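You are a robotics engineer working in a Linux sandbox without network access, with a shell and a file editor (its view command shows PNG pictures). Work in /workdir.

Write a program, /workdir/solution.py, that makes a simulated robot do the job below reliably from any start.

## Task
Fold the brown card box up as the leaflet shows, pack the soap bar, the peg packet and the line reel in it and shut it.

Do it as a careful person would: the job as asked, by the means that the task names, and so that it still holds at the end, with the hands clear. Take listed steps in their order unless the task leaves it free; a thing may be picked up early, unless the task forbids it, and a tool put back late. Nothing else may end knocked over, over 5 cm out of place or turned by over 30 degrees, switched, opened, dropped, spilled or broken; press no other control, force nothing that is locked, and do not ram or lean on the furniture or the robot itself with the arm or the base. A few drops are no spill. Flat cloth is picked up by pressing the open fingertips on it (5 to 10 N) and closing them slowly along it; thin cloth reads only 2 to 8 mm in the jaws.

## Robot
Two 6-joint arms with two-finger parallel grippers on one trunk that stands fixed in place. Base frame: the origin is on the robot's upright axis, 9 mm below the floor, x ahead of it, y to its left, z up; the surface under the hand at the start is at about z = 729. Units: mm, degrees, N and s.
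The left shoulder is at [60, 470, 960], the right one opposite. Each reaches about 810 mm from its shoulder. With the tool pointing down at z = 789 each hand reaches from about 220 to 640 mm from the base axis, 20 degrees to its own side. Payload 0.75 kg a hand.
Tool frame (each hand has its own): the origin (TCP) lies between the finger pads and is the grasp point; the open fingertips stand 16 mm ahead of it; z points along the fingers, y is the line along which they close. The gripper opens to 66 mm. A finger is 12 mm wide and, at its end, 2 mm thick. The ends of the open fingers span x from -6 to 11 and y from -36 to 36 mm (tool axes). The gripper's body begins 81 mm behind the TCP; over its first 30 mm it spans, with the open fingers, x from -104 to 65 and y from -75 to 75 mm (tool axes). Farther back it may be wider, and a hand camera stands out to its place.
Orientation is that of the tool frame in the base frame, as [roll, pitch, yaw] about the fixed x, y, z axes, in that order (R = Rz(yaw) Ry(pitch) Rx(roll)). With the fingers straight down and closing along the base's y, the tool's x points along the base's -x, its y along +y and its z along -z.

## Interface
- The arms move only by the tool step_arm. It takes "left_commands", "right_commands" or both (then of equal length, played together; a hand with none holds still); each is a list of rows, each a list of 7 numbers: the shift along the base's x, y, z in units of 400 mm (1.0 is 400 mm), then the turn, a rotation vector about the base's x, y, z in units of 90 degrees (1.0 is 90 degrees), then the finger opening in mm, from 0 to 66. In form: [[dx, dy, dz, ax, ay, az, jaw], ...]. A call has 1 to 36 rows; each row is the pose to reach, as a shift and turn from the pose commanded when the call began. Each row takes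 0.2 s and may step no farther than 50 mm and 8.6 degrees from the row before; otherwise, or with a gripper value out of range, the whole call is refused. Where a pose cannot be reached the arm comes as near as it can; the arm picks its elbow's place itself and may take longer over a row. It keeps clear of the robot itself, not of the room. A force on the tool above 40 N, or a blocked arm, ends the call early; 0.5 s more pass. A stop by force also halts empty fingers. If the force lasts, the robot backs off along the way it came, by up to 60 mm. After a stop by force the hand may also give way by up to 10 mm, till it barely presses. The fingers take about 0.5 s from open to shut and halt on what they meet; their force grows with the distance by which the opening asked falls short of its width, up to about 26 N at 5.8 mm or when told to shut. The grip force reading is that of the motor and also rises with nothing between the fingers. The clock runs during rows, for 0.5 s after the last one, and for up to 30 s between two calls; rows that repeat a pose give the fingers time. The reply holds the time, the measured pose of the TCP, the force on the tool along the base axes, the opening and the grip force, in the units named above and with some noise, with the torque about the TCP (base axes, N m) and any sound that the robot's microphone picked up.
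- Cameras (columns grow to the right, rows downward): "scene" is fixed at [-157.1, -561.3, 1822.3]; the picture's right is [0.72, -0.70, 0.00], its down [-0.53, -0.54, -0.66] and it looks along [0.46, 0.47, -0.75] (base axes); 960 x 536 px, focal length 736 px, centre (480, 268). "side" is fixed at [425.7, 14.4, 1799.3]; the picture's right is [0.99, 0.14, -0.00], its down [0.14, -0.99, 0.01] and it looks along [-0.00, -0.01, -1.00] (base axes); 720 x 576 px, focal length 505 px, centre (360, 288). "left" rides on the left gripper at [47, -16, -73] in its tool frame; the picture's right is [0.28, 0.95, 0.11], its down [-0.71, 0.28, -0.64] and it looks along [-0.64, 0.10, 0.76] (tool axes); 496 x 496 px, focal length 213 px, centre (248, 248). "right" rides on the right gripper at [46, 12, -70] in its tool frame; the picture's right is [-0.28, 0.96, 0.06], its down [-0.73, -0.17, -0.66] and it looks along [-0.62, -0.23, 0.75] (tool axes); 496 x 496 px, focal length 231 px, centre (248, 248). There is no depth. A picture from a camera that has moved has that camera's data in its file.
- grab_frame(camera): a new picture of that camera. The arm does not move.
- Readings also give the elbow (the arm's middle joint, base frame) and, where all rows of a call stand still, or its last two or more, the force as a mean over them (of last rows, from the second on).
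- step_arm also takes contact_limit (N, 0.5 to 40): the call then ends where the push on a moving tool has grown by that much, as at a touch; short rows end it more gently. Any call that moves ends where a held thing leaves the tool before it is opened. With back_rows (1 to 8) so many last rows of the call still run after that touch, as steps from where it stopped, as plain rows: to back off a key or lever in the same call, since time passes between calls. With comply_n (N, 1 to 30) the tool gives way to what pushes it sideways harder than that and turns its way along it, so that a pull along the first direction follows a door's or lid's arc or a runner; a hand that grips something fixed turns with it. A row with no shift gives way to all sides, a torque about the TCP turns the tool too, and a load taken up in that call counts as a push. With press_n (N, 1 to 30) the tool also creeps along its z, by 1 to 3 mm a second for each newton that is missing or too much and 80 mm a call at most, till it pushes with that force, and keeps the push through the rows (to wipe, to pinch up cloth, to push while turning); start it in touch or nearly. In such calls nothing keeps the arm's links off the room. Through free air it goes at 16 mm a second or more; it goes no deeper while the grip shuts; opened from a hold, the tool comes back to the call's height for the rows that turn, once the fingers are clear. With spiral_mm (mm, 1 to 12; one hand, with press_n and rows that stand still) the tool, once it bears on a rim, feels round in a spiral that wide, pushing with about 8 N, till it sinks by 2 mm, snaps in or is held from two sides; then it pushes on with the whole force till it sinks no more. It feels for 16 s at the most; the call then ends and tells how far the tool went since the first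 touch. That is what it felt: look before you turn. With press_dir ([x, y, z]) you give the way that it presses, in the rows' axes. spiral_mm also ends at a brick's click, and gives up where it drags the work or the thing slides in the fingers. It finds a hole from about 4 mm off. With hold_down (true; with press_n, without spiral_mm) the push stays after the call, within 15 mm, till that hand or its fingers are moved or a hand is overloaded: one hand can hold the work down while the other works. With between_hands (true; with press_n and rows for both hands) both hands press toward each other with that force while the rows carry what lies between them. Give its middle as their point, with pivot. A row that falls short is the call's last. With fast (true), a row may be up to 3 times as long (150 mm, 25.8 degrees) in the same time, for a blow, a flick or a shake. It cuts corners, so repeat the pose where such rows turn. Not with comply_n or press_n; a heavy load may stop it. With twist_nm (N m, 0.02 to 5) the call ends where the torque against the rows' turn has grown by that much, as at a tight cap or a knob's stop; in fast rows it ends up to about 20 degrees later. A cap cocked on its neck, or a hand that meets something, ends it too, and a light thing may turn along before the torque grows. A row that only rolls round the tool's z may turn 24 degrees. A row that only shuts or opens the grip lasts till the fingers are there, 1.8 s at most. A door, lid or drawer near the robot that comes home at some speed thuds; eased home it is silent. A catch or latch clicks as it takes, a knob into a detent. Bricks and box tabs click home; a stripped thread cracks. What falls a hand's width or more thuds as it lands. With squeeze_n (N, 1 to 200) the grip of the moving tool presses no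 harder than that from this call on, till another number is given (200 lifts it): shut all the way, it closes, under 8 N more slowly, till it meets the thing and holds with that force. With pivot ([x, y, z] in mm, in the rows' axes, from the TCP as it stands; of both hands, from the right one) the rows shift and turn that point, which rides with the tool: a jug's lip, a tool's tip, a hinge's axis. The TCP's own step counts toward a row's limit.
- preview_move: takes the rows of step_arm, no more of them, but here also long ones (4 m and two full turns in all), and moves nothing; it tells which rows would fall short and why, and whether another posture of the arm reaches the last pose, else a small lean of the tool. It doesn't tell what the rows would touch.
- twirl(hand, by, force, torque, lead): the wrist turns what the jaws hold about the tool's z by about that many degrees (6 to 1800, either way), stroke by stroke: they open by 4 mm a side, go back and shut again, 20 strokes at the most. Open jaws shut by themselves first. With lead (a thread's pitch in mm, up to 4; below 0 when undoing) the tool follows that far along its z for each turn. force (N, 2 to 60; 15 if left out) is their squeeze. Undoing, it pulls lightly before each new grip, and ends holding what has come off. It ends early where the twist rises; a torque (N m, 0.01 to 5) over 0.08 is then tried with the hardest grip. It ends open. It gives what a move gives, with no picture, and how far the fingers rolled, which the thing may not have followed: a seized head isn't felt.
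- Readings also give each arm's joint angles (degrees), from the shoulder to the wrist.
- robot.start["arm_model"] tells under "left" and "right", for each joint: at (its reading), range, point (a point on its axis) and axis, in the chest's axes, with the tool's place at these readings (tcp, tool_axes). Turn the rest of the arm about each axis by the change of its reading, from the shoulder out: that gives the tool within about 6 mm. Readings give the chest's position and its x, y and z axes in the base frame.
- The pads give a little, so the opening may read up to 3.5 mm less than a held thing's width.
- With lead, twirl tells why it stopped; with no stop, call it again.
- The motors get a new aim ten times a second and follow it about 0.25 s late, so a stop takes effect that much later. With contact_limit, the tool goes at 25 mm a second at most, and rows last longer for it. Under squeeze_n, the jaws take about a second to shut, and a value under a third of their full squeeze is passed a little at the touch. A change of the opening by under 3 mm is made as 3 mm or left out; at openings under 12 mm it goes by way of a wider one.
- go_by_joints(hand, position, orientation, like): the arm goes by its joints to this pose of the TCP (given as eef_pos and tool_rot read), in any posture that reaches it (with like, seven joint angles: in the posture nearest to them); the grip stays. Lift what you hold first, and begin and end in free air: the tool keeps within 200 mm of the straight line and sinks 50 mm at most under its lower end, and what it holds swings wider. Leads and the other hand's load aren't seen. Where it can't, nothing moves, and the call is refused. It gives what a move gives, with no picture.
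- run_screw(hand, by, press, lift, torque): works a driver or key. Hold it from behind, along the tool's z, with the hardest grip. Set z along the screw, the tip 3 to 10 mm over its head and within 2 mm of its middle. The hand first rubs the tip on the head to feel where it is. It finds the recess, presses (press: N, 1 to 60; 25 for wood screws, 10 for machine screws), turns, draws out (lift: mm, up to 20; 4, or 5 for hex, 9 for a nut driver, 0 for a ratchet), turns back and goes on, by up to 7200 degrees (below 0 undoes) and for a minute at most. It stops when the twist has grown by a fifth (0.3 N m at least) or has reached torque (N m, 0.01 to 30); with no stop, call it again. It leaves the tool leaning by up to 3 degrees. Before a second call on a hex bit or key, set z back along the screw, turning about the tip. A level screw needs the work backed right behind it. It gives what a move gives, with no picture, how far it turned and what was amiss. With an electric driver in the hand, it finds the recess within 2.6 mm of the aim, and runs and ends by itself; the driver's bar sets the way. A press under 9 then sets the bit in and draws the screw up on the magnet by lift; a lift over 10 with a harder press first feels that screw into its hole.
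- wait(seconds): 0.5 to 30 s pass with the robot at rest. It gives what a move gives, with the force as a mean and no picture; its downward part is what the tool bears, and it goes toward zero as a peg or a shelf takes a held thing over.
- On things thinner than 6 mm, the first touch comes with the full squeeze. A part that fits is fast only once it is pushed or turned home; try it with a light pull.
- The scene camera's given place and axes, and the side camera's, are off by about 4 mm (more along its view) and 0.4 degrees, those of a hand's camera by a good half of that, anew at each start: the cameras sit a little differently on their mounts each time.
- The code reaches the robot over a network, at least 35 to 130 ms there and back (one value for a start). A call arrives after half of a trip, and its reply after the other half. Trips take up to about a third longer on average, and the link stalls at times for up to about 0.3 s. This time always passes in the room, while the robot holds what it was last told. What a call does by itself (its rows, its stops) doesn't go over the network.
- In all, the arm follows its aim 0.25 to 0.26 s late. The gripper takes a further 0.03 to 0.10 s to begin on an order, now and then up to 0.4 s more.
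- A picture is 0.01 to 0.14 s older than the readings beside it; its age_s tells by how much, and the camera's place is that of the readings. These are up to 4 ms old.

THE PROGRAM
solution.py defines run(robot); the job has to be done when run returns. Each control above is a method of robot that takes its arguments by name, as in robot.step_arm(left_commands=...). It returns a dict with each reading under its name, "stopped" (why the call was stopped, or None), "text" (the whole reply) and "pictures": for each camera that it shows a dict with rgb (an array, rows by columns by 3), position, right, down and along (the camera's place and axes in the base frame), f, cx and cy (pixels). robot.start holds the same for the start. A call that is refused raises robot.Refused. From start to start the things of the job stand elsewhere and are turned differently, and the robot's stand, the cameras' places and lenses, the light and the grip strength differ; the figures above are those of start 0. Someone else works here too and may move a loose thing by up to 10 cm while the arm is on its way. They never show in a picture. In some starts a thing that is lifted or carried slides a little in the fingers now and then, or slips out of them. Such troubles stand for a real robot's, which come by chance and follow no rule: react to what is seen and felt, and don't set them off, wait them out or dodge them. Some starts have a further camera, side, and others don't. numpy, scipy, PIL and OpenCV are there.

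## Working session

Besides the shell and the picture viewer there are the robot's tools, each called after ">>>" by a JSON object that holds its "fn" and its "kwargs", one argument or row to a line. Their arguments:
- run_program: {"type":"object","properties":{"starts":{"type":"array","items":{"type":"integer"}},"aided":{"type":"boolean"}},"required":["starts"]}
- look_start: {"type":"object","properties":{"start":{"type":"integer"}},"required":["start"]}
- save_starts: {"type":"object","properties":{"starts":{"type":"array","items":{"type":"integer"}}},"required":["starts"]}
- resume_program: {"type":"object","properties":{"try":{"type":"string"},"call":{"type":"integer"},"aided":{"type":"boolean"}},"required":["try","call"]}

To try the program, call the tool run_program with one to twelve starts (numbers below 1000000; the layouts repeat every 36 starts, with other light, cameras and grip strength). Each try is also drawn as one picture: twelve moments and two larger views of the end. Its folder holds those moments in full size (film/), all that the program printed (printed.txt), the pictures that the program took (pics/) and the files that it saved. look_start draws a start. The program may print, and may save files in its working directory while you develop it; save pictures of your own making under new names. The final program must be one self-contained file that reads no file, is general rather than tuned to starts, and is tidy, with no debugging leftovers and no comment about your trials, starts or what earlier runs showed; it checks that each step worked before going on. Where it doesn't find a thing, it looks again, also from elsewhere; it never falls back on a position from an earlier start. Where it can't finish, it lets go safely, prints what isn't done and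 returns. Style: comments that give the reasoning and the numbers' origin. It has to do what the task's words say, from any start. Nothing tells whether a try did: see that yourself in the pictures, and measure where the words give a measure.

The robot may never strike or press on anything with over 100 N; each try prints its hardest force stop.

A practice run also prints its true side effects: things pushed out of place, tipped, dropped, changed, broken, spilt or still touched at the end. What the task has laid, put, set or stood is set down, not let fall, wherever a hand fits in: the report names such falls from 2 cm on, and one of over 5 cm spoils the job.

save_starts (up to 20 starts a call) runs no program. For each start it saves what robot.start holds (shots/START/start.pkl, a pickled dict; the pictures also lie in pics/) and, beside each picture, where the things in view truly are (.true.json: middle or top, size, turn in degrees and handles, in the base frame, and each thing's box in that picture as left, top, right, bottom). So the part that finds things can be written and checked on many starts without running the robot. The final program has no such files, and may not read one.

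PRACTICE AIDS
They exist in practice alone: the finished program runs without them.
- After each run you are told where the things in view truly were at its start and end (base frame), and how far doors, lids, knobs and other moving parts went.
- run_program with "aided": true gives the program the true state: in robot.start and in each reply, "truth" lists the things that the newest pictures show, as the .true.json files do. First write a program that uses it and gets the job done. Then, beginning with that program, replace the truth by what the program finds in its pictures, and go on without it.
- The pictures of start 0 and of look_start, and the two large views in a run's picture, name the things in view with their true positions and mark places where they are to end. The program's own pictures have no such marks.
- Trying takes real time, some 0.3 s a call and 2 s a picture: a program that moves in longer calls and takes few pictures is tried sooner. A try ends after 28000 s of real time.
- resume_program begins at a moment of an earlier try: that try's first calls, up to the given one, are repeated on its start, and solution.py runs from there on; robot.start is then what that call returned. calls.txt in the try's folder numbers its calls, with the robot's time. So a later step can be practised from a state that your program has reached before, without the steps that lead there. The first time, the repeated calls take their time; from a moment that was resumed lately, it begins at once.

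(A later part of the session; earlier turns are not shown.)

>>> {"fn": "run_program", "kwargs": {
  "starts": [36,74,111,149,187,224,261,299,338,379,423,463],
  "aided": true
}}

```text
start 36: the program ran to its end; ended at 1884 s after 1002 calls; force stops 2, the hardest at 50 N; side effects: none; picture: runs/123_start36/film.png
truly, at the start (base frame, mm): brown card box middle [376.0, 127.0, 730.0], turned -3.0 degrees; soap bar middle [622.0, -166.0, 744.0], turned -173.0 degrees; brown card box inside top [376.0, 129.0, 732.0], turned -3.0 degrees; peg packet middle [516.0, -214.0, 744.0], turned -70.0 degrees; line reel middle [418.0, -233.0, 745.0], turned 117.0 degrees; brown card box inner wall middle [367.0, -45.0, 730.0], turned to -0.0 degrees (shut 90.0, open 0.0); small white tray middle [526.0, -216.0, 735.0], turned 102.0 degrees; brown card box wall top middle [369.0, -17.0, 730.0], turned to -0.0 degrees (shut 90.0, open 0.0); brown card box left side middle [254.0, 133.0, 730.0], turned to 0.0 degrees (shut 90.0, open 0.0); brown card box front wall middle [370.0, 12.0, 730.0], turned to -0.0 degrees (shut 90.0, open 0.0); brown card box back wall middle [381.0, 242.0, 730.0], turned to -0.0 degrees (shut 90.0, open 0.0); brown card box left front ear middle [248.0, 18.0, 730.0], turned to -0.0 degrees (shut 90.0, open 0.0); brown card box left back ear middle [259.0, 247.0, 730.0], turned to 0.0 degrees (shut 90.0, open 0.0); brown card box right front ear middle [492.0, 6.0, 730.0], turned to -0.0 degrees (shut 90.0, open 0.0); brown card box right side middle [498.0, 121.0, 730.0], turned to 0.0 degrees (shut 90.0, open 0.0); brown card box right back ear middle [503.0, 235.0, 730.0], turned to 0.0 degrees (shut 90.0, open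 0.0)
truly, at the end (base frame, mm): brown card box middle [364.0, 90.0, 730.0], turned 5.0 degrees; soap bar middle [333.0, 65.0, 744.0], turned -175.0 degrees; brown card box inside top [363.0, 91.0, 732.0], turned 5.0 degrees; peg packet middle [358.0, 137.0, 743.0], turned 5.0 degrees; line reel middle [415.0, 76.0, 744.0], turned 102.0 degrees; blue t-shirt middle [455.0, 727.0, 759.0], its own corners (two of the hem, then the upper outer ends) [[471.0, 649.0, 731.0], [453.0, 719.0, 730.0], [545.0, 789.0, 730.0], [392.0, 669.0, 730.0]], the middle of its top edge [466.0, 812.0, 734.0], 20% lying open; brown card box back wall middle [355.0, 179.0, 756.0], turned to 88.5 degrees (shut 90.0, open 0.0); brown card box left back ear middle [288.0, 169.0, 756.0], turned to 89.9 degrees (shut 90.0, open 0.0); small white tray middle [526.0, -216.0, 735.0], turned 102.0 degrees; brown card box lid middle [363.0, 96.0, 780.0], turned to 92.3 degrees (shut 90.0, open 0.0); brown card box right lid wing middle [452.0, 101.0, 761.0], turned to 99.1 degrees (shut 90.0, open 0.0); brown card box left lid wing middle [275.0, 85.0, 761.0], turned to 98.4 degrees (shut 90.0, open 0.0); brown card box right side middle [460.0, 99.0, 756.0], turned to 89.3 degrees (shut 90.0, open 0.0); brown card box left side middle [267.0, 81.0, 756.0], turned to 89.3 degrees (shut 90.0, open 0.0); card box leaflet middle [702.0, 252.0, 862.0], turned -83.0 degrees
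truly, parts that move: brown card box inner wall turns from 90 (shut) to 0 (open) degrees: -0 at the start, -0.3 to 108.5 on the way, 88.8 at the end; brown card box wall top turns from 90 (shut) to 0 (open) degrees: -0 at the start, -0 to 135.7 on the way, 90.4 at the end; brown card box left side turns from 90 (shut) to 0 (open) degrees: 0 at the start, 0 to 149.2 on the way, 89.3 at the end; brown card box front wall turns from 90 (shut) to 0 (open) degrees: -0 at the start, -0.1 to 91.5 on the way, 89.4 at the end; brown card box back wall turns from 90 (shut) to 0 (open) degrees: -0 at the start, -1 to 90.5 on the way, 88.5 at the end; brown card box left front ear turns from 90 (shut) to 0 (open) degrees: -0 at the start, -37.5 to 144.7 on the way, 89.6 at the end; brown card box left back ear turns from 90 (shut) to 0 (open) degrees: 0 at the start, -37.5 to 141.7 on the way, 89.9 at the end; brown card box right front ear turns from 90 (shut) to 0 (open) degrees: -0 at the start, -28 to 139.6 on the way, 89.6 at the end
The box is folded, packed and shut.

start 74: the program ran to its end; ended at 1893 s after 1045 calls; force stops 0; side effects: none; picture: runs/123_start74/film.png
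truly, at the start (base frame, mm): brown card box middle [342.0, 149.0, 713.0], turned 28.0 degrees; soap bar middle [384.0, -318.0, 727.0], turned 122.0 degrees; brown card box inside top [341.0, 150.0, 715.0], turned 28.0 degrees; peg packet middle [389.0, -229.0, 727.0], turned -22.0 degrees; line reel middle [419.0, -133.0, 727.0], turned 143.0 degrees; small white tray middle [393.0, -239.0, 718.0], turned -6.0 degrees; brown card box left side middle [235.0, 90.0, 713.0], turned to 0.0 degrees (shut 90.0, open 0.0); brown card box front wall middle [397.0, 48.0, 713.0], turned to -0.0 degrees (shut 90.0, open 0.0); brown card box back wall middle [287.0, 249.0, 713.0], turned to -0.0 degrees (shut 90.0, open 0.0); brown card box wall top middle [411.0, 22.0, 713.0], turned to -0.0 degrees (shut 90.0, open 0.0); brown card box left front ear middle [290.0, -11.0, 713.0], turned to -0.0 degrees (shut 90.0, open 0.0); brown card box right side middle [449.0, 207.0, 713.0], turned to 0.0 degrees (shut 90.0, open 0.0); brown card box left back ear middle [180.0, 191.0, 713.0], turned to 0.0 degrees (shut 90.0, open 0.0); brown card box inner wall middle [424.0, -3.0, 713.0], turned to -0.0 degrees (shut 90.0, open 0.0); brown card box right front ear middle [504.0, 106.0, 713.0], turned to -0.0 degrees (shut 90.0, open 0.0); brown card box right back ear middle [395.0, 307.0, 713.0], turned to 0.0 degrees (shut 90.0, open 0.0)
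truly, at the end (base frame, mm): brown card box middle [361.0, 94.0, 713.0], turned 4.0 degrees; soap bar middle [329.0, 74.0, 726.0], turned -175.0 degrees; brown card box inside top [361.0, 96.0, 715.0], turned 4.0 degrees; peg packet middle [354.0, 141.0, 726.0], turned 3.0 degrees; line reel middle [407.0, 80.0, 726.0], turned 166.0 degrees; small white tray middle [395.0, -241.0, 718.0], turned -6.0 degrees; brown card box back wall middle [354.0, 184.0, 739.0], turned to 88.0 degrees (shut 90.0, open 0.0); brown card box left back ear middle [287.0, 175.0, 739.0], turned to 89.5 degrees (shut 90.0, open 0.0); brown card box right back ear middle [422.0, 185.0, 739.0], turned to 89.5 degrees (shut 90.0, open 0.0); blue t-shirt middle [517.0, 769.0, 744.0], its own corners (two of the hem, then the upper outer ends) [[528.0, 691.0, 713.0], [514.0, 762.0, 713.0], [612.0, 825.0, 713.0], [445.0, 710.0, 715.0]], the middle of its top edge [533.0, 854.0, 717.0], 20% lying open; brown card box lid middle [361.0, 101.0, 762.0], turned to 93.5 degrees (shut 90.0, open 0.0); brown card box left lid wing middle [272.0, 91.0, 742.0], turned to 98.5 degrees (shut 90.0, open 0.0); brown card box right lid wing middle [449.0, 105.0, 742.0], turned to 99.5 degrees (shut 90.0, open 0.0); brown card box left side middle [265.0, 87.0, 739.0], turned to 90.1 degrees (shut 90.0, open 0.0); brown card box right side middle [457.0, 101.0, 739.0], turned to 89.8 degrees (shut 90.0, open 0.0)
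truly, parts that move: brown card box left side turns from 90 (shut) to 0 (open) degrees: 0 at the start, 0 to 147.6 on the way, 90.1 at the end; brown card box front wall turns from 90 (shut) to 0 (open) degrees: -0 at the start, -0.1 to 90.6 on the way, 89.4 at the end; brown card box back wall turns from 90 (shut) to 0 (open) degrees: -0 at the start, -1.2 to 90.5 on the way, 88 at the end; brown card box wall top turns from 90 (shut) to 0 (open) degrees: -0 at the start, -0 to 135.4 on the way, 90.7 at the end; brown card box left front ear turns from 90 (shut) to 0 (open) degrees: -0 at the start, -31.2 to 144.2 on the way, 89.6 at the end; brown card box right side turns from 90 (shut) to 0 (open) degrees: 0 at the start, 0 to 146.3 on the way, 89.8 at the end; brown card box left back ear turns from 90 (shut) to 0 (open) degrees: 0 at the start, -31.2 to 145.7 on the way, 89.5 at the end; brown card box inner wall turns from 90 (shut) to 0 (open) degrees: -0 at the start, -1.2 to 108.2 on the way, 88.5 at the end
The box is folded, packed and shut.

start 111: the program ran to its end; ended at 2032 s after 1057 calls; force stops 0; side effects: none; picture: runs/123_start111/film.png
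truly, at the start (base frame, mm): brown card box middle [420.0, 123.0, 728.0], turned 5.0 degrees; soap bar middle [334.0, -188.0, 741.0], turned -92.0 degrees; brown card box inside top [419.0, 125.0, 729.0], turned 5.0 degrees; peg packet middle [416.0, -150.0, 742.0], turned 82.0 degrees; line reel middle [524.0, -160.0, 741.0], turned 67.0 degrees; small white tray middle [424.0, -165.0, 733.0], turned -86.0 degrees; brown card box back wall middle [410.0, 237.0, 728.0], turned to -0.0 degrees (shut 90.0, open 0.0); brown card box inner wall middle [434.0, -48.0, 728.0], turned to -0.0 degrees (shut 90.0, open 0.0); brown card box left side middle [298.0, 112.0, 728.0], turned to 0.0 degrees (shut 90.0, open 0.0); brown card box left back ear middle [288.0, 226.0, 728.0], turned to 0.0 degrees (shut 90.0, open 0.0); brown card box wall top middle [432.0, -20.0, 728.0], turned to -0.0 degrees (shut 90.0, open 0.0); brown card box front wall middle [429.0, 9.0, 728.0], turned to -0.0 degrees (shut 90.0, open 0.0); brown card box right side middle [541.0, 133.0, 728.0], turned to 0.0 degrees (shut 90.0, open 0.0); brown card box left front ear middle [308.0, -2.0, 728.0], turned to -0.0 degrees (shut 90.0, open 0.0); brown card box right back ear middle [531.0, 247.0, 728.0], turned to 0.0 degrees (shut 90.0, open 0.0); brown card box lid middle [400.0, 346.0, 728.0], turned to 0.0 degrees (shut 90.0, open 0.0)
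truly, at the end (base frame, mm): brown card box middle [343.0, 88.0, 728.0], turned -1.0 degrees; soap bar middle [310.0, 70.0, 740.0], turned -3.0 degrees; brown card box inside top [343.0, 89.0, 729.0], turned -1.0 degrees; peg packet middle [343.0, 135.0, 741.0], turned 178.0 degrees; line reel middle [393.0, 64.0, 740.0], turned 44.0 degrees; brown card box back wall middle [345.0, 177.0, 754.0], turned to 88.6 degrees (shut 90.0, open 0.0); brown card box left back ear middle [276.0, 175.0, 754.0], turned to 89.5 degrees (shut 90.0, open 0.0); small white tray middle [424.0, -165.0, 733.0], turned -86.0 degrees; brown card box lid middle [343.0, 94.0, 779.0], turned to 91.4 degrees (shut 90.0, open 0.0); brown card box left lid wing middle [253.0, 92.0, 759.0], turned to 96.9 degrees (shut 90.0, open 0.0); brown card box left side middle [246.0, 89.0, 754.0], turned to 89.2 degrees (shut 90.0, open 0.0); brown card box right lid wing middle [432.0, 89.0, 759.0], turned to 98.7 degrees (shut 90.0, open 0.0)
truly, parts that move: brown card box back wall turns from 90 (shut) to 0 (open) degrees: -0 at the start, -1 to 90.5 on the way, 88.6 at the end; brown card box inner wall turns from 90 (shut) to 0 (open) degrees: -0 at the start, -1.2 to 106.4 on the way, 88.7 at the end; brown card box left side turns from 90 (shut) to 0 (open) degrees: 0 at the start, 0 to 149.5 on the way, 89.2 at the end; brown card box left back ear turns from 90 (shut) to 0 (open) degrees: 0 at the start, -39.6 to 142.3 on the way, 89.5 at the end; brown card box wall top turns from 90 (shut) to 0 (open) degrees: -0 at the start, -0 to 141 on the way, 90.5 at the end; brown card box front wall turns from 90 (shut) to 0 (open) degrees: -0 at the start, -0.1 to 91 on the way, 89.4 at the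 end; brown card box right side turns from 90 (shut) to 0 (open) degrees: 0 at the start, 0 to 148 on the way, 89.2 at the end; brown card box left front ear turns from 90 (shut) to 0 (open) degrees: -0 at the start, -39.6 to 145.4 on the way, 89.6 at the end
The box is folded, packed and shut.

start 149: the program ran to its end; ended at 1969 s after 1041 calls; force stops 1, the hardest at 54 N; side effects: none; picture: runs/123_start149/film.png
truly, at the start (base frame, mm): brown card box middle [402.0, 184.0, 729.0], turned 3.0 degrees; soap bar middle [533.0, -193.0, 742.0], turned -131.0 degrees; brown card box inside top [402.0, 186.0, 730.0], turned 3.0 degrees; peg packet middle [443.0, -153.0, 742.0], turned -102.0 degrees; line reel middle [372.0, -148.0, 742.0], turned 96.0 degrees; brown card box back wall middle [396.0, 299.0, 729.0], turned to -0.0 degrees (shut 90.0, open 0.0); brown card box front wall middle [407.0, 69.0, 729.0], turned to -0.0 degrees (shut 90.0, open 0.0); brown card box right side middle [524.0, 190.0, 729.0], turned to 0.0 degrees (shut 90.0, open 0.0); brown card box left side middle [280.0, 178.0, 729.0], turned to 0.0 degrees (shut 90.0, open 0.0); brown card box wall top middle [409.0, 41.0, 729.0], turned to -0.0 degrees (shut 90.0, open 0.0); brown card box right back ear middle [518.0, 304.0, 729.0], turned to 0.0 degrees (shut 90.0, open 0.0); brown card box left back ear middle [274.0, 292.0, 729.0], turned to 0.0 degrees (shut 90.0, open 0.0); brown card box right front ear middle [529.0, 75.0, 729.0], turned to -0.0 degrees (shut 90.0, open 0.0); brown card box left front ear middle [286.0, 63.0, 729.0], turned to -0.0 degrees (shut 90.0, open 0.0); brown card box inner wall middle [410.0, 12.0, 729.0],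 turned to -0.0 degrees (shut 90.0, open 0.0); small white tray middle [454.0, -173.0, 734.0], turned 87.0 degrees
truly, at the end (base frame, mm): brown card box middle [362.0, 95.0, 729.0], turned 6.0 degrees; soap bar middle [334.0, 72.0, 741.0], turned -174.0 degrees; brown card box inside top [362.0, 97.0, 730.0], turned 6.0 degrees; peg packet middle [358.0, 144.0, 741.0], turned 7.0 degrees; line reel middle [415.0, 78.0, 741.0], turned -175.0 degrees; brown card box back wall middle [353.0, 185.0, 754.0], turned to 87.9 degrees (shut 90.0, open 0.0); brown card box left back ear middle [285.0, 174.0, 754.0], turned to 89.5 degrees (shut 90.0, open 0.0); small white tray middle [454.0, -173.0, 734.0], turned 87.0 degrees; brown card box lid middle [362.0, 102.0, 779.0], turned to 92.3 degrees (shut 90.0, open 0.0); brown card box right lid wing middle [451.0, 108.0, 760.0], turned to 98.8 degrees (shut 90.0, open 0.0); brown card box left lid wing middle [272.0, 89.0, 760.0], turned to 94.6 degrees (shut 90.0, open 0.0); brown card box right side middle [459.0, 106.0, 754.0], turned to 89.3 degrees (shut 90.0, open 0.0); brown card box left side middle [266.0, 85.0, 754.0], turned to 89.3 degrees (shut 90.0, open 0.0); blue t-shirt middle [602.0, 767.0, 759.0], its own corners (two of the hem, then the upper outer ends) [[607.0, 688.0, 729.0], [598.0, 760.0, 728.0], [701.0, 816.0, 728.0], [525.0, 713.0, 728.0]], the middle of its top edge [625.0, 851.0, 732.0], 20% lying open
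truly, parts that move: brown card box back wall turns from 90 (shut) to 0 (open) degrees: -0 at the start, -1.2 to 90.5 on the way, 87.9 at the end; brown card box front wall turns from 90 (shut) to 0 (open) degrees: -0 at the start, -0.3 to 90.8 on the way, 89.4 at the end; brown card box right side turns from 90 (shut) to 0 (open) degrees: 0 at the start, 0 to 147.9 on the way, 89.3 at the end; brown card box left side turns from 90 (shut) to 0 (open) degrees: 0 at the start, 0 to 148.2 on the way, 89.3 at the end; brown card box wall top turns from 90 (shut) to 0 (open) degrees: -0 at the start, -0 to 131.5 on the way, 90.5 at the end; brown card box right back ear turns from 90 (shut) to 0 (open) degrees: 0 at the start, -27.8 to 139.9 on the way, 89.5 at the end; brown card box left back ear turns from 90 (shut) to 0 (open) degrees: 0 at the start, -28.3 to 142.4 on the way, 89.5 at the end; brown card box right front ear turns from 90 (shut) to 0 (open) degrees: -0 at the start, -27.8 to 138.9 on the way, 89.6 at the end
The box is folded, packed and shut.

start 187: the program ran to its end; ended at 2053 s after 1064 calls; force stops 1, the hardest at 48 N; side effects: none; picture: runs/123_start187/film.png
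truly, at the start (base frame, mm): brown card box middle [421.0, 205.0, 731.0], turned -13.0 degrees; soap bar middle [277.0, -121.0, 745.0], turned 31.0 degrees; brown card box inside top [421.0, 206.0, 732.0], turned -13.0 degrees; peg packet middle [358.0, -128.0, 745.0], turned 87.0 degrees; line reel middle [444.0, -98.0, 745.0], turned 79.0 degrees; small white tray middle [370.0, -114.0, 736.0], turned -90.0 degrees; brown card box left front ear middle [276.0, 119.0, 731.0], turned to -0.0 degrees (shut 90.0, open 0.0); brown card box left side middle [301.0, 231.0, 731.0], turned to 0.0 degrees (shut 90.0, open 0.0); brown card box front wall middle [396.0, 93.0, 731.0], turned to -0.0 degrees (shut 90.0, open 0.0); brown card box wall top middle [389.0, 65.0, 731.0], turned to -0.0 degrees (shut 90.0, open 0.0); brown card box inner wall middle [383.0, 37.0, 731.0], turned to -0.0 degrees (shut 90.0, open 0.0); brown card box left back ear middle [327.0, 343.0, 731.0], turned to 0.0 degrees (shut 90.0, open 0.0); brown card box back wall middle [446.0, 317.0, 731.0], turned to -0.0 degrees (shut 90.0, open 0.0); brown card box right front ear middle [515.0, 66.0, 731.0], turned to -0.0 degrees (shut 90.0, open 0.0); brown card box right side middle [540.0, 178.0, 731.0], turned to 0.0 degrees (shut 90.0, open 0.0); brown card box right back ear middle [565.0, 290.0, 731.0], turned to 0.0 degrees (shut 90.0, open 0.0)
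truly, at the end (base frame, mm): brown card box middle [340.0, 89.0, 731.0], turned 0.0 degrees; soap bar middle [304.0, 70.0, 744.0], turned -2.0 degrees; brown card box inside top [340.0, 91.0, 732.0], turned 0.0 degrees; peg packet middle [336.0, 137.0, 743.0], turned 180.0 degrees; line reel middle [385.0, 67.0, 743.0], turned 103.0 degrees; brown card box back wall middle [341.0, 179.0, 756.0], turned to 87.6 degrees (shut 90.0, open 0.0); brown card box left back ear middle [273.0, 175.0, 756.0], turned to 89.5 degrees (shut 90.0, open 0.0); brown card box right back ear middle [409.0, 175.0, 756.0], turned to 89.5 degrees (shut 90.0, open 0.0); brown card box lid middle [340.0, 96.0, 781.0], turned to 93.2 degrees (shut 90.0, open 0.0); small white tray middle [369.0, -114.0, 736.0], turned -91.0 degrees; brown card box left lid wing middle [251.0, 93.0, 761.0], turned to 98.3 degrees (shut 90.0, open 0.0); brown card box right lid wing middle [430.0, 93.0, 761.0], turned to 96.8 degrees (shut 90.0, open 0.0); brown card box left side middle [244.0, 89.0, 756.0], turned to 89.9 degrees (shut 90.0, open 0.0); brown card box right side middle [437.0, 89.0, 756.0], turned to 89.8 degrees (shut 90.0, open 0.0)
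truly, parts that move: brown card box left front ear turns from 90 (shut) to 0 (open) degrees: -0 at the start, -29.7 to 146 on the way, 89.6 at the end; brown card box left side turns from 90 (shut) to 0 (open) degrees: 0 at the start, 0 to 147.4 on the way, 89.9 at the end; brown card box front wall turns from 90 (shut) to 0 (open) degrees: -0 at the start, -0.6 to 90.5 on the way, 89.4 at the end; brown card box wall top turns from 90 (shut) to 0 (open) degrees: -0 at the start, -0 to 137.4 on the way, 90.4 at the end; brown card box inner wall turns from 90 (shut) to 0 (open) degrees: -0 at the start, -1.3 to 108.3 on the way, 88.8 at the end; brown card box left back ear turns from 90 (shut) to 0 (open) degrees: 0 at the start, -29.7 to 146.1 on the way, 89.5 at the end; brown card box back wall turns from 90 (shut) to 0 (open) degrees: -0 at the start, -0.8 to 90.5 on the way, 87.6 at the end; brown card box right front ear turns from 90 (shut) to 0 (open) degrees: -0 at the start, -29 to 141.8 on the way, 89.6 at the end
The box is folded, packed and shut.

start 224: the program ran to its end; ended at 2059 s after 1072 calls; force stops 3, the hardest at 58 N; side effects: none; picture: runs/123_start224/film.png
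truly, at the start (base frame, mm): brown card box middle [313.0, 20.0, 723.0], turned 0.0 degrees; soap bar middle [267.0, -359.0, 736.0], turned 172.0 degrees; brown card box inside top [313.0, 22.0, 724.0], turned 0.0 degrees; peg packet middle [373.0, -401.0, 736.0], turned 79.0 degrees; line reel middle [447.0, -418.0, 737.0], turned -37.0 degrees; brown card box front wall middle [314.0, -95.0, 723.0], turned to -0.0 degrees (shut 90.0, open 0.0); brown card box wall top middle [314.0, -124.0, 723.0], turned to -0.0 degrees (shut 90.0, open 0.0); brown card box left front ear middle [192.0, -96.0, 723.0], turned to -0.0 degrees (shut 90.0, open 0.0); brown card box inner wall middle [314.0, -152.0, 723.0], turned to -0.0 degrees (shut 90.0, open 0.0); brown card box left side middle [191.0, 19.0, 723.0], turned to 0.0 degrees (shut 90.0, open 0.0); small white tray middle [359.0, -400.0, 728.0], turned -119.0 degrees; brown card box right front ear middle [436.0, -94.0, 723.0], turned to -0.0 degrees (shut 90.0, open 0.0); brown card box right side middle [435.0, 21.0, 723.0], turned to 0.0 degrees (shut 90.0, open 0.0); brown card box back wall middle [312.0, 135.0, 723.0], turned to -0.0 degrees (shut 90.0, open 0.0); brown card box left back ear middle [190.0, 133.0, 723.0], turned to 0.0 degrees (shut 90.0, open 0.0); brown card box right back ear middle [434.0, 135.0, 723.0], turned to 0.0 degrees (shut 90.0, open 0.0)
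truly, at the end (base frame, mm): brown card box middle [342.0, 85.0, 723.0], turned -1.0 degrees; soap bar middle [313.0, 63.0, 734.0], turned -180.0 degrees; brown card box inside top [342.0, 87.0, 724.0], turned -1.0 degrees; peg packet middle [342.0, 131.0, 735.0], turned -1.0 degrees; line reel middle [390.0, 63.0, 736.0], turned -34.0 degrees; small white tray middle [359.0, -400.0, 728.0], turned -119.0 degrees; brown card box back wall middle [343.0, 175.0, 748.0], turned to 87.5 degrees (shut 90.0, open 0.0); brown card box left back ear middle [275.0, 172.0, 749.0], turned to 89.4 degrees (shut 90.0, open 0.0); brown card box right back ear middle [411.0, 170.0, 749.0], turned to 89.4 degrees (shut 90.0, open 0.0); blue t-shirt middle [640.0, 568.0, 753.0], its own corners (two of the hem, then the upper outer ends) [[631.0, 489.0, 723.0], [635.0, 561.0, 723.0], [746.0, 599.0, 722.0], [555.0, 527.0, 722.0]], the middle of its top edge [676.0, 646.0, 726.0], 20% lying open; brown card box lid middle [342.0, 92.0, 775.0], turned to 91.9 degrees (shut 90.0, open 0.0); brown card box left lid wing middle [253.0, 90.0, 755.0], turned to 98.5 degrees (shut 90.0, open 0.0); brown card box right lid wing middle [432.0, 87.0, 755.0], turned to 97.3 degrees (shut 90.0, open 0.0); brown card box left side middle [245.0, 86.0, 748.0], turned to 89.3 degrees (shut 90.0, open 0.0)
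truly, parts that move: brown card box front wall turns from 90 (shut) to 0 (open) degrees: -0 at the start, -0.1 to 91.4 on the way, 89.4 at the end; brown card box wall top turns from 90 (shut) to 0 (open) degrees: -0 at the start, -0.1 to 140.2 on the way, 90.7 at the end; brown card box left front ear turns from 90 (shut) to 0 (open) degrees: -0 at the start, -37.1 to 143.2 on the way, 89.6 at the end; brown card box inner wall turns from 90 (shut) to 0 (open) degrees: -0 at the start, -1.2 to 108.6 on the way, 88.5 at the end; brown card box left side turns from 90 (shut) to 0 (open) degrees: 0 at the start, 0 to 148.9 on the way, 89.3 at the end; brown card box right front ear turns from 90 (shut) to 0 (open) degrees: -0 at the start, -27.8 to 139.3 on the way, 89.6 at the end; brown card box right side turns from 90 (shut) to 0 (open) degrees: 0 at the start, 0 to 148 on the way, 89.3 at the end; brown card box back wall turns from 90 (shut) to 0 (open) degrees: -0 at the start, -0.6 to 90.5 on the way, 87.5 at the end
The box is folded, packed and shut.

start 261: the program ran to its end; ended at 2109 s after 1293 calls; force stops 0; side effects: none; picture: runs/123_start261/film.png
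truly, at the start (base frame, mm): brown card box middle [373.0, 315.0, 731.0], turned -11.0 degrees; soap bar middle [320.0, -102.0, 744.0], turned 49.0 degrees; brown card box inside top [373.0, 316.0, 732.0], turned -11.0 degrees; peg packet middle [413.0, -70.0, 745.0], turned 67.0 degrees; line reel middle [499.0, -48.0, 745.0], turned 66.0 degrees; brown card box right side middle [492.0, 290.0, 731.0], turned to 0.0 degrees (shut 90.0, open 0.0); brown card box right back ear middle [515.0, 403.0, 731.0], turned to 0.0 degrees (shut 90.0, open 0.0); brown card box back wall middle [395.0, 427.0, 731.0], turned to -0.0 degrees (shut 90.0, open 0.0); card box leaflet middle [710.0, 352.0, 862.0], turned -94.0 degrees; brown card box right front ear middle [470.0, 178.0, 731.0], turned to -0.0 degrees (shut 90.0, open 0.0); brown card box right lid wing middle [527.0, 516.0, 731.0], turned to 0.0 degrees (shut 90.0, open 0.0); brown card box front wall middle [350.0, 202.0, 731.0], turned to -0.0 degrees (shut 90.0, open 0.0); brown card box lid middle [417.0, 534.0, 731.0], turned to 0.0 degrees (shut 90.0, open 0.0); brown card box wall top middle [344.0, 174.0, 731.0], turned to -0.0 degrees (shut 90.0, open 0.0); brown card box left side middle [253.0, 339.0, 731.0], turned to 0.0 degrees (shut 90.0, open 0.0); small white tray middle [406.0, -71.0, 736.0], turned -70.0 degrees
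truly, at the end (base frame, mm): brown card box middle [313.0, 102.0, 731.0], turned 15.0 degrees; soap bar middle [320.0, -102.0, 744.0], turned 49.0 degrees; brown card box inside top [312.0, 103.0, 732.0], turned 15.0 degrees; peg packet middle [413.0, -70.0, 745.0], turned 67.0 degrees; line reel middle [499.0, -48.0, 745.0], turned 66.0 degrees; brown card box lid flap middle [228.0, 420.0, 731.0], turned to 0.1 degrees (shut 90.0, open 0.0); brown card box right lid wing middle [362.0, 350.0, 731.0], turned to 0.2 degrees (shut 90.0, open 0.0); brown card box lid middle [255.0, 318.0, 731.0], turned to 0.0 degrees (shut 90.0, open 0.0); brown card box right back ear middle [356.0, 205.0, 756.0], turned to 83.2 degrees (shut 90.0, open 0.0); brown card box left lid wing middle [146.0, 293.0, 731.0], turned to 0.2 degrees (shut 90.0, open 0.0); brown card box back wall middle [283.0, 212.0, 731.0], turned to -0.0 degrees (shut 90.0, open 0.0); brown card box left back ear middle [225.0, 170.0, 756.0], turned to 84.0 degrees (shut 90.0, open 0.0); brown card box right side middle [406.0, 126.0, 756.0], turned to 90.0 degrees (shut 90.0, open 0.0); card box leaflet middle [710.0, 352.0, 862.0], turned -94.0 degrees
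truly, parts that move: brown card box right side turns from 90 (shut) to 0 (open) degrees: 0 at the start, 0 to 148.4 on the way, 90 at the end; brown card box right back ear turns from 90 (shut) to 0 (open) degrees: 0 at the start, -29.4 to 142.7 on the way, 83.2 at the end; brown card box back wall turns from 90 (shut) to 0 (open) degrees: -0 at the start, -0.8 to 2.2 on the way, -0 at the end; brown card box right front ear turns from 90 (shut) to 0 (open) degrees: -0 at the start, -28.9 to 140.8 on the way, 89.6 at the end; brown card box right lid wing turns from 90 (shut) to 0 (open) degrees: 0 at the start, 0 to 0.2 on the way, 0.2 at the end; brown card box front wall turns from 90 (shut) to 0 (open) degrees: -0 at the start, -0.6 to 89.8 on the way, 89.4 at the end; brown card box lid turns from 90 (shut) to 0 (open) degrees: 0 at the start, -1.3 to 0.1 on the way, 0 at the end; brown card box wall top turns from 90 (shut) to 0 (open) degrees: -0 at the start, -0 to 116.2 on the way, 90 at the end
Stopped: a crease (wing) stays at -0 degrees. Not done: bend the back wall, wings and flap, pack the goods, shut the lid.

start 299: the program ran to its end; ended at 2042 s after 1102 calls; force stops 3, the hardest at 50 N; side effects: none; picture: runs/123_start299/film.png
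truly, at the start (base frame, mm): brown card box middle [386.0, 85.0, 715.0], turned -14.0 degrees; soap bar middle [515.0, -292.0, 728.0], turned 105.0 degrees; brown card box inside top [386.0, 86.0, 716.0], turned -14.0 degrees; peg packet middle [575.0, -214.0, 728.0], turned 175.0 degrees; line reel middle [617.0, -136.0, 727.0], turned -38.0 degrees; small white tray middle [567.0, -215.0, 720.0], turned -45.0 degrees; brown card box left side middle [267.0, 115.0, 715.0], turned to 0.0 degrees (shut 90.0, open 0.0); brown card box right front ear middle [476.0, -57.0, 715.0], turned to -0.0 degrees (shut 90.0, open 0.0); brown card box front wall middle [357.0, -27.0, 715.0], turned to -0.0 degrees (shut 90.0, open 0.0); brown card box back wall middle [414.0, 196.0, 715.0], turned to -0.0 degrees (shut 90.0, open 0.0); brown card box left front ear middle [239.0, 3.0, 715.0], turned to -0.0 degrees (shut 90.0, open 0.0); brown card box wall top middle [350.0, -55.0, 715.0], turned to -0.0 degrees (shut 90.0, open 0.0); brown card box inner wall middle [343.0, -82.0, 715.0], turned to -0.0 degrees (shut 90.0, open 0.0); brown card box left back ear middle [296.0, 225.0, 715.0], turned to 0.0 degrees (shut 90.0, open 0.0); brown card box right side middle [504.0, 54.0, 715.0], turned to 0.0 degrees (shut 90.0, open 0.0); brown card box right back ear middle [532.0, 165.0, 715.0], turned to 0.0 degrees (shut 90.0, open 0.0)
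truly, at the end (base frame, mm): brown card box middle [345.0, 90.0, 715.0], turned 0.0 degrees; soap bar middle [314.0, 72.0, 728.0], turned -179.0 degrees; brown card box inside top [345.0, 92.0, 716.0], turned 0.0 degrees; peg packet middle [345.0, 138.0, 727.0], turned -179.0 degrees; line reel middle [398.0, 68.0, 727.0], turned -56.0 degrees; brown card box back wall middle [345.0, 180.0, 741.0], turned to 87.6 degrees (shut 90.0, open 0.0); brown card box left back ear middle [277.0, 176.0, 741.0], turned to 89.5 degrees (shut 90.0, open 0.0); brown card box lid middle [345.0, 97.0, 765.0], turned to 93.1 degrees (shut 90.0, open 0.0); small white tray middle [567.0, -215.0, 720.0], turned -45.0 degrees; brown card box left lid wing middle [256.0, 94.0, 745.0], turned to 97.6 degrees (shut 90.0, open 0.0); brown card box right lid wing middle [434.0, 94.0, 745.0], turned to 99.3 degrees (shut 90.0, open 0.0); brown card box left side middle [249.0, 90.0, 741.0], turned to 90.0 degrees (shut 90.0, open 0.0)
truly, parts that move: brown card box left side turns from 90 (shut) to 0 (open) degrees: 0 at the start, 0 to 148.4 on the way, 90 at the end; brown card box right front ear turns from 90 (shut) to 0 (open) degrees: -0 at the start, -29.5 to 138 on the way, 89.6 at the end; brown card box front wall turns from 90 (shut) to 0 (open) degrees: -0 at the start, -0.1 to 94.3 on the way, 89.4 at the end; brown card box back wall turns from 90 (shut) to 0 (open) degrees: -0 at the start, -1.2 to 90.5 on the way, 87.6 at the end; brown card box left front ear turns from 90 (shut) to 0 (open) degrees: -0 at the start, -28.8 to 146.6 on the way, 89.6 at the end; brown card box wall top turns from 90 (shut) to 0 (open) degrees: -0 at the start, -0 to 134.2 on the way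, 87.5 at the end; brown card box inner wall turns from 90 (shut) to 0 (open) degrees: -0 at the start, -1.2 to 108.5 on the way, 91.7 at the end; brown card box left back ear turns from 90 (shut) to 0 (open) degrees: 0 at the start, -29.3 to 145.6 on the way, 89.5 at the end
The box is folded, packed and shut.

start 338: the program ran to its end; ended at 1994 s after 1036 calls; force stops 0; side effects: none; picture: runs/123_start338/film.png
truly, at the start (base frame, mm): brown card box middle [330.0, 235.0, 728.0], turned 8.0 degrees; soap bar middle [522.0, -130.0, 742.0], turned -9.0 degrees; brown card box inside top [330.0, 237.0, 729.0], turned 8.0 degrees; peg packet middle [440.0, -106.0, 741.0], turned -104.0 degrees; line reel middle [354.0, -82.0, 741.0], turned 26.0 degrees; brown card box right side middle [451.0, 252.0, 728.0], turned to 0.0 degrees (shut 90.0, open 0.0); brown card box right front ear middle [467.0, 138.0, 728.0], turned to -0.0 degrees (shut 90.0, open 0.0); brown card box front wall middle [346.0, 121.0, 728.0], turned to -0.0 degrees (shut 90.0, open 0.0); brown card box wall top middle [350.0, 93.0, 728.0], turned to -0.0 degrees (shut 90.0, open 0.0); brown card box right back ear middle [436.0, 365.0, 728.0], turned to 0.0 degrees (shut 90.0, open 0.0); brown card box back wall middle [315.0, 349.0, 728.0], turned to -0.0 degrees (shut 90.0, open 0.0); brown card box inner wall middle [354.0, 64.0, 728.0], turned to -0.0 degrees (shut 90.0, open 0.0); brown card box left side middle [209.0, 218.0, 728.0], turned to 0.0 degrees (shut 90.0, open 0.0); brown card box left front ear middle [225.0, 104.0, 728.0], turned to -0.0 degrees (shut 90.0, open 0.0); brown card box left back ear middle [194.0, 331.0, 728.0], turned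 to 0.0 degrees (shut 90.0, open 0.0); brown card box right lid wing middle [410.0, 476.0, 728.0], turned to 0.0 degrees (shut 90.0, open 0.0)
truly, at the end (base frame, mm): brown card box middle [365.0, 120.0, 728.0], turned 6.0 degrees; soap bar middle [335.0, 94.0, 740.0], turned 7.0 degrees; brown card box inside top [365.0, 121.0, 729.0], turned 6.0 degrees; peg packet middle [359.0, 164.0, 740.0], turned 7.0 degrees; line reel middle [415.0, 100.0, 740.0], turned -57.0 degrees; brown card box back wall middle [356.0, 209.0, 754.0], turned to 87.7 degrees (shut 90.0, open 0.0); brown card box left back ear middle [289.0, 198.0, 753.0], turned to 89.5 degrees (shut 90.0, open 0.0); brown card box lid middle [365.0, 127.0, 776.0], turned to 94.2 degrees (shut 90.0, open 0.0); brown card box right lid wing middle [453.0, 133.0, 756.0], turned to 98.3 degrees (shut 90.0, open 0.0); brown card box left lid wing middle [276.0, 115.0, 756.0], turned to 98.3 degrees (shut 90.0, open 0.0); brown card box right side middle [461.0, 129.0, 754.0], turned to 90.2 degrees (shut 90.0, open 0.0); brown card box left side middle [269.0, 110.0, 754.0], turned to 89.9 degrees (shut 90.0, open 0.0)
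truly, parts that move: brown card box right side turns from 90 (shut) to 0 (open) degrees: 0 at the start, 0 to 148.1 on the way, 90.2 at the end; brown card box right front ear turns from 90 (shut) to 0 (open) degrees: -0 at the start, -27.8 to 136.8 on the way, 89.6 at the end; brown card box front wall turns from 90 (shut) to 0 (open) degrees: -0 at the start, -0.2 to 90.6 on the way, 89.4 at the end; brown card box wall top turns from 90 (shut) to 0 (open) degrees: -0 at the start, -0 to 134.9 on the way, 90.8 at the end; brown card box right back ear turns from 90 (shut) to 0 (open) degrees: 0 at the start, -28.3 to 144.8 on the way, 89.5 at the end; brown card box back wall turns from 90 (shut) to 0 (open) degrees: -0 at the start, -1.3 to 90.5 on the way, 87.7 at the end; brown card box inner wall turns from 90 (shut) to 0 (open) degrees: -0 at the start, -1.2 to 106.6 on the way, 88.4 at the end; brown card box left side turns from 90 (shut) to 0 (open) degrees: 0 at the start, 0 to 148.8 on the way, 89.9 at the end
The box is folded, packed and shut.

start 379: the program ran to its end; ended at 1933 s after 1071 calls; force stops 2, the hardest at 42 N; side effects: none; picture: runs/123_start379/film.png
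truly, at the start (base frame, mm): brown card box middle [434.0, 166.0, 721.0], turned 31.0 degrees; soap bar middle [351.0, -88.0, 734.0], turned 69.0 degrees; brown card box inside top [433.0, 167.0, 722.0], turned 31.0 degrees; peg packet middle [431.0, -137.0, 735.0], turned 47.0 degrees; line reel middle [487.0, -174.0, 734.0], turned -70.0 degrees; small white tray middle [423.0, -134.0, 726.0], turned -111.0 degrees; brown card box left front ear middle [389.0, 4.0, 721.0], turned to -0.0 degrees (shut 90.0, open 0.0); brown card box left side middle [329.0, 102.0, 721.0], turned to 0.0 degrees (shut 90.0, open 0.0); brown card box left back ear middle [270.0, 200.0, 721.0], turned to 0.0 degrees (shut 90.0, open 0.0); brown card box back wall middle [374.0, 264.0, 721.0], turned to -0.0 degrees (shut 90.0, open 0.0); brown card box left lid wing middle [220.0, 302.0, 721.0], turned to 0.0 degrees (shut 90.0, open 0.0); brown card box inner wall middle [523.0, 19.0, 721.0], turned to -0.0 degrees (shut 90.0, open 0.0); brown card box wall top middle [508.0, 43.0, 721.0], turned to -0.0 degrees (shut 90.0, open 0.0); brown card box front wall middle [493.0, 68.0, 721.0], turned to -0.0 degrees (shut 90.0, open 0.0); brown card box lid middle [317.0, 357.0, 721.0], turned to -0.0 degrees (shut 90.0, open 0.0); brown card box right side middle [538.0, 229.0, 721.0], turned to 0.0 degrees (shut 90.0, open 0.0)
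truly, at the end (base frame, mm): brown card box middle [355.0, 86.0, 721.0], turned 4.0 degrees; soap bar middle [324.0, 64.0, 733.0], turned 4.0 degrees; brown card box inside top [355.0, 87.0, 722.0], turned 4.0 degrees; peg packet middle [353.0, 132.0, 734.0], turned 4.0 degrees; line reel middle [405.0, 67.0, 733.0], turned -83.0 degrees; brown card box back wall middle [349.0, 176.0, 747.0], turned to 87.6 degrees (shut 90.0, open 0.0); brown card box right back ear middle [417.0, 176.0, 746.0], turned to 89.5 degrees (shut 90.0, open 0.0); small white tray middle [431.0, -149.0, 726.0], turned -108.0 degrees; brown card box lid middle [355.0, 93.0, 772.0], turned to 92.4 degrees (shut 90.0, open 0.0); brown card box left lid wing middle [266.0, 83.0, 752.0], turned to 96.7 degrees (shut 90.0, open 0.0); brown card box right lid wing middle [444.0, 96.0, 752.0], turned to 98.1 degrees (shut 90.0, open 0.0)
truly, parts that move: brown card box left front ear turns from 90 (shut) to 0 (open) degrees: -0 at the start, -30.1 to 146.3 on the way, 89.6 at the end; brown card box left side turns from 90 (shut) to 0 (open) degrees: 0 at the start, 0 to 148.7 on the way, 89.9 at the end; brown card box left back ear turns from 90 (shut) to 0 (open) degrees: 0 at the start, -30.6 to 145.5 on the way, 89.5 at the end; brown card box back wall turns from 90 (shut) to 0 (open) degrees: -0 at the start, -0.9 to 90.5 on the way, 87.6 at the end; brown card box left lid wing turns from 90 (shut) to 0 (open) degrees: 0 at the start, 0 to 162.3 on the way, 96.7 at the end; brown card box inner wall turns from 90 (shut) to 0 (open) degrees: -0 at the start, -1.2 to 108.7 on the way, 88.4 at the end; brown card box wall top turns from 90 (shut) to 0 (open) degrees: -0 at the start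, -0 to 139.3 on the way, 90.8 at the end; brown card box front wall turns from 90 (shut) to 0 (open) degrees: -0 at the start, -0.1 to 90.1 on the way, 89.4 at the end
The box is folded, packed and shut.

start 423: the program ran to its end; ended at 1941 s after 1036 calls; force stops 0; side effects: none; picture: runs/123_start423/film.png
truly, at the start (base frame, mm): brown card box middle [365.0, 287.0, 718.0], turned 2.0 degrees; soap bar middle [416.0, -67.0, 731.0], turned -98.0 degrees; brown card box inside top [365.0, 289.0, 719.0], turned 2.0 degrees; peg packet middle [420.0, -162.0, 731.0], turned 160.0 degrees; line reel middle [463.0, -263.0, 731.0], turned 141.0 degrees; brown card box right front ear middle [491.0, 176.0, 718.0], turned to -0.0 degrees (shut 90.0, open 0.0); brown card box right side middle [487.0, 291.0, 718.0], turned to 0.0 degrees (shut 90.0, open 0.0); brown card box front wall middle [369.0, 172.0, 718.0], turned to -0.0 degrees (shut 90.0, open 0.0); brown card box wall top middle [370.0, 144.0, 718.0], turned to -0.0 degrees (shut 90.0, open 0.0); small white tray middle [440.0, -166.0, 723.0], turned -159.0 degrees; brown card box inner wall middle [371.0, 115.0, 718.0], turned to -0.0 degrees (shut 90.0, open 0.0); brown card box right back ear middle [483.0, 405.0, 718.0], turned to 0.0 degrees (shut 90.0, open 0.0); brown card box back wall middle [361.0, 402.0, 718.0], turned to -0.0 degrees (shut 90.0, open 0.0); brown card box left front ear middle [247.0, 168.0, 718.0], turned to -0.0 degrees (shut 90.0, open 0.0); brown card box left side middle [243.0, 283.0, 718.0], turned to 0.0 degrees (shut 90.0, open 0.0); brown card box left back ear middle [239.0, 397.0, 718.0], turned to 0.0 degrees (shut 90.0, open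 0.0)
truly, at the end (base frame, mm): brown card box middle [344.0, 97.0, 718.0], turned 6.0 degrees; brown card box inside top [344.0, 99.0, 719.0], turned 6.0 degrees; peg packet middle [340.0, 145.0, 730.0], turned -174.0 degrees; brown card box back wall middle [335.0, 186.0, 744.0], turned to 88.9 degrees (shut 90.0, open 0.0); brown card box right back ear middle [404.0, 190.0, 744.0], turned to 89.5 degrees (shut 90.0, open 0.0); brown card box left back ear middle [268.0, 176.0, 744.0], turned to 89.5 degrees (shut 90.0, open 0.0); small white tray middle [440.0, -166.0, 723.0], turned -159.0 degrees; brown card box lid middle [344.0, 103.0, 768.0], turned to 91.7 degrees (shut 90.0, open 0.0); brown card box right lid wing middle [433.0, 109.0, 748.0], turned to 96.5 degrees (shut 90.0, open 0.0); brown card box right side middle [441.0, 107.0, 744.0], turned to 89.3 degrees (shut 90.0, open 0.0); brown card box left lid wing middle [256.0, 91.0, 748.0], turned to 99.0 degrees (shut 90.0, open 0.0)
truly, parts that move: brown card box right front ear turns from 90 (shut) to 0 (open) degrees: -0 at the start, -27.8 to 139.8 on the way, 89.6 at the end; brown card box right side turns from 90 (shut) to 0 (open) degrees: 0 at the start, 0 to 148 on the way, 89.3 at the end; brown card box front wall turns from 90 (shut) to 0 (open) degrees: -0 at the start, -0.1 to 91.2 on the way, 89.4 at the end; brown card box wall top turns from 90 (shut) to 0 (open) degrees: -0 at the start, -0.1 to 136.4 on the way, 91.1 at the end; brown card box inner wall turns from 90 (shut) to 0 (open) degrees: -0 at the start, -1.1 to 107.9 on the way, 88.1 at the end; brown card box right back ear turns from 90 (shut) to 0 (open) degrees: 0 at the start, -27.8 to 143.5 on the way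, 89.5 at the end; brown card box back wall turns from 90 (shut) to 0 (open) degrees: -0 at the start, -0.7 to 90.5 on the way, 88.9 at the end; brown card box left front ear turns from 90 (shut) to 0 (open) degrees: -0 at the start, -30.1 to 146.5 on the way, 89.6 at the end
The box is folded, packed and shut.

start 463: the program ran to its end; ended at 1859 s after 977 calls; force stops 2, the hardest at 49 N; side effects: none; picture: runs/123_start463/film.png
truly, at the start (base frame, mm): brown card box middle [424.0, 177.0, 712.0], turned 21.0 degrees; soap bar middle [634.0, -231.0, 725.0], turned -21.0 degrees; brown card box inside top [423.0, 178.0, 713.0], turned 21.0 degrees; peg packet middle [547.0, -236.0, 726.0], turned -112.0 degrees; line reel middle [430.0, -212.0, 725.0], turned -123.0 degrees; brown card box left side middle [310.0, 133.0, 712.0], turned to 0.0 degrees (shut 90.0, open 0.0); brown card box back wall middle [382.0, 284.0, 712.0], turned to -0.0 degrees (shut 90.0, open 0.0); brown card box left back ear middle [269.0, 239.0, 712.0], turned to 0.0 degrees (shut 90.0, open 0.0); brown card box front wall middle [465.0, 70.0, 712.0], turned to -0.0 degrees (shut 90.0, open 0.0); brown card box left front ear middle [351.0, 25.0, 712.0], turned to -0.0 degrees (shut 90.0, open 0.0); brown card box wall top middle [475.0, 43.0, 712.0], turned to -0.0 degrees (shut 90.0, open 0.0); brown card box right side middle [538.0, 221.0, 712.0], turned to 0.0 degrees (shut 90.0, open 0.0); brown card box inner wall middle [486.0, 16.0, 712.0], turned to -0.0 degrees (shut 90.0, open 0.0); brown card box right back ear middle [496.0, 327.0, 712.0], turned to 0.0 degrees (shut 90.0, open 0.0); brown card box right front ear middle [579.0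, 113.0, 712.0], turned to -0.0 degrees (shut 90.0, open 0.0); brown card box lid middle [343.0, 386.0, 712.0], turned to -0.0 degrees (shut 90.0, open 0.0)
truly, at the end (base frame, mm): brown card box middle [378.0, 89.0, 712.0], turned 6.0 degrees; soap bar middle [348.0, 66.0, 724.0], turned 7.0 degrees; brown card box inside top [378.0, 91.0, 713.0], turned 6.0 degrees; peg packet middle [372.0, 137.0, 725.0], turned 5.0 degrees; line reel middle [428.0, 73.0, 724.0], turned -141.0 degrees; brown card box back wall middle [369.0, 179.0, 738.0], turned to 87.5 degrees (shut 90.0, open 0.0); brown card box left back ear middle [302.0, 168.0, 737.0], turned to 89.5 degrees (shut 90.0, open 0.0); brown card box right back ear middle [437.0, 182.0, 738.0], turned to 89.4 degrees (shut 90.0, open 0.0); small white tray middle [542.0, -218.0, 717.0], turned 82.0 degrees; brown card box lid middle [378.0, 96.0, 764.0], turned to 91.7 degrees (shut 90.0, open 0.0); brown card box left lid wing middle [289.0, 84.0, 744.0], turned to 96.7 degrees (shut 90.0, open 0.0); brown card box right lid wing middle [466.0, 102.0, 744.0], turned to 99.1 degrees (shut 90.0, open 0.0)
truly, parts that move: brown card box left side turns from 90 (shut) to 0 (open) degrees: 0 at the start, 0 to 148.1 on the way, 90.3 at the end; brown card box back wall turns from 90 (shut) to 0 (open) degrees: -0 at the start, -0.8 to 90.5 on the way, 87.5 at the end; brown card box left back ear turns from 90 (shut) to 0 (open) degrees: 0 at the start, -28.2 to 146.8 on the way, 89.5 at the end; brown card box front wall turns from 90 (shut) to 0 (open) degrees: -0 at the start, -1.1 to 90.6 on the way, 89.4 at the end; brown card box left front ear turns from 90 (shut) to 0 (open) degrees: -0 at the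 start, -28.1 to 146.3 on the way, 89.6 at the end; brown card box wall top turns from 90 (shut) to 0 (open) degrees: -0 at the start, -0 to 129.2 on the way, 90.7 at the end; brown card box right side turns from 90 (shut) to 0 (open) degrees: 0 at the start, 0 to 148.1 on the way, 89.6 at the end; brown card box inner wall turns from 90 (shut) to 0 (open) degrees: -0 at the start, -0.3 to 109.6 on the way, 88.5 at the end
The box is folded, packed and shut.
```

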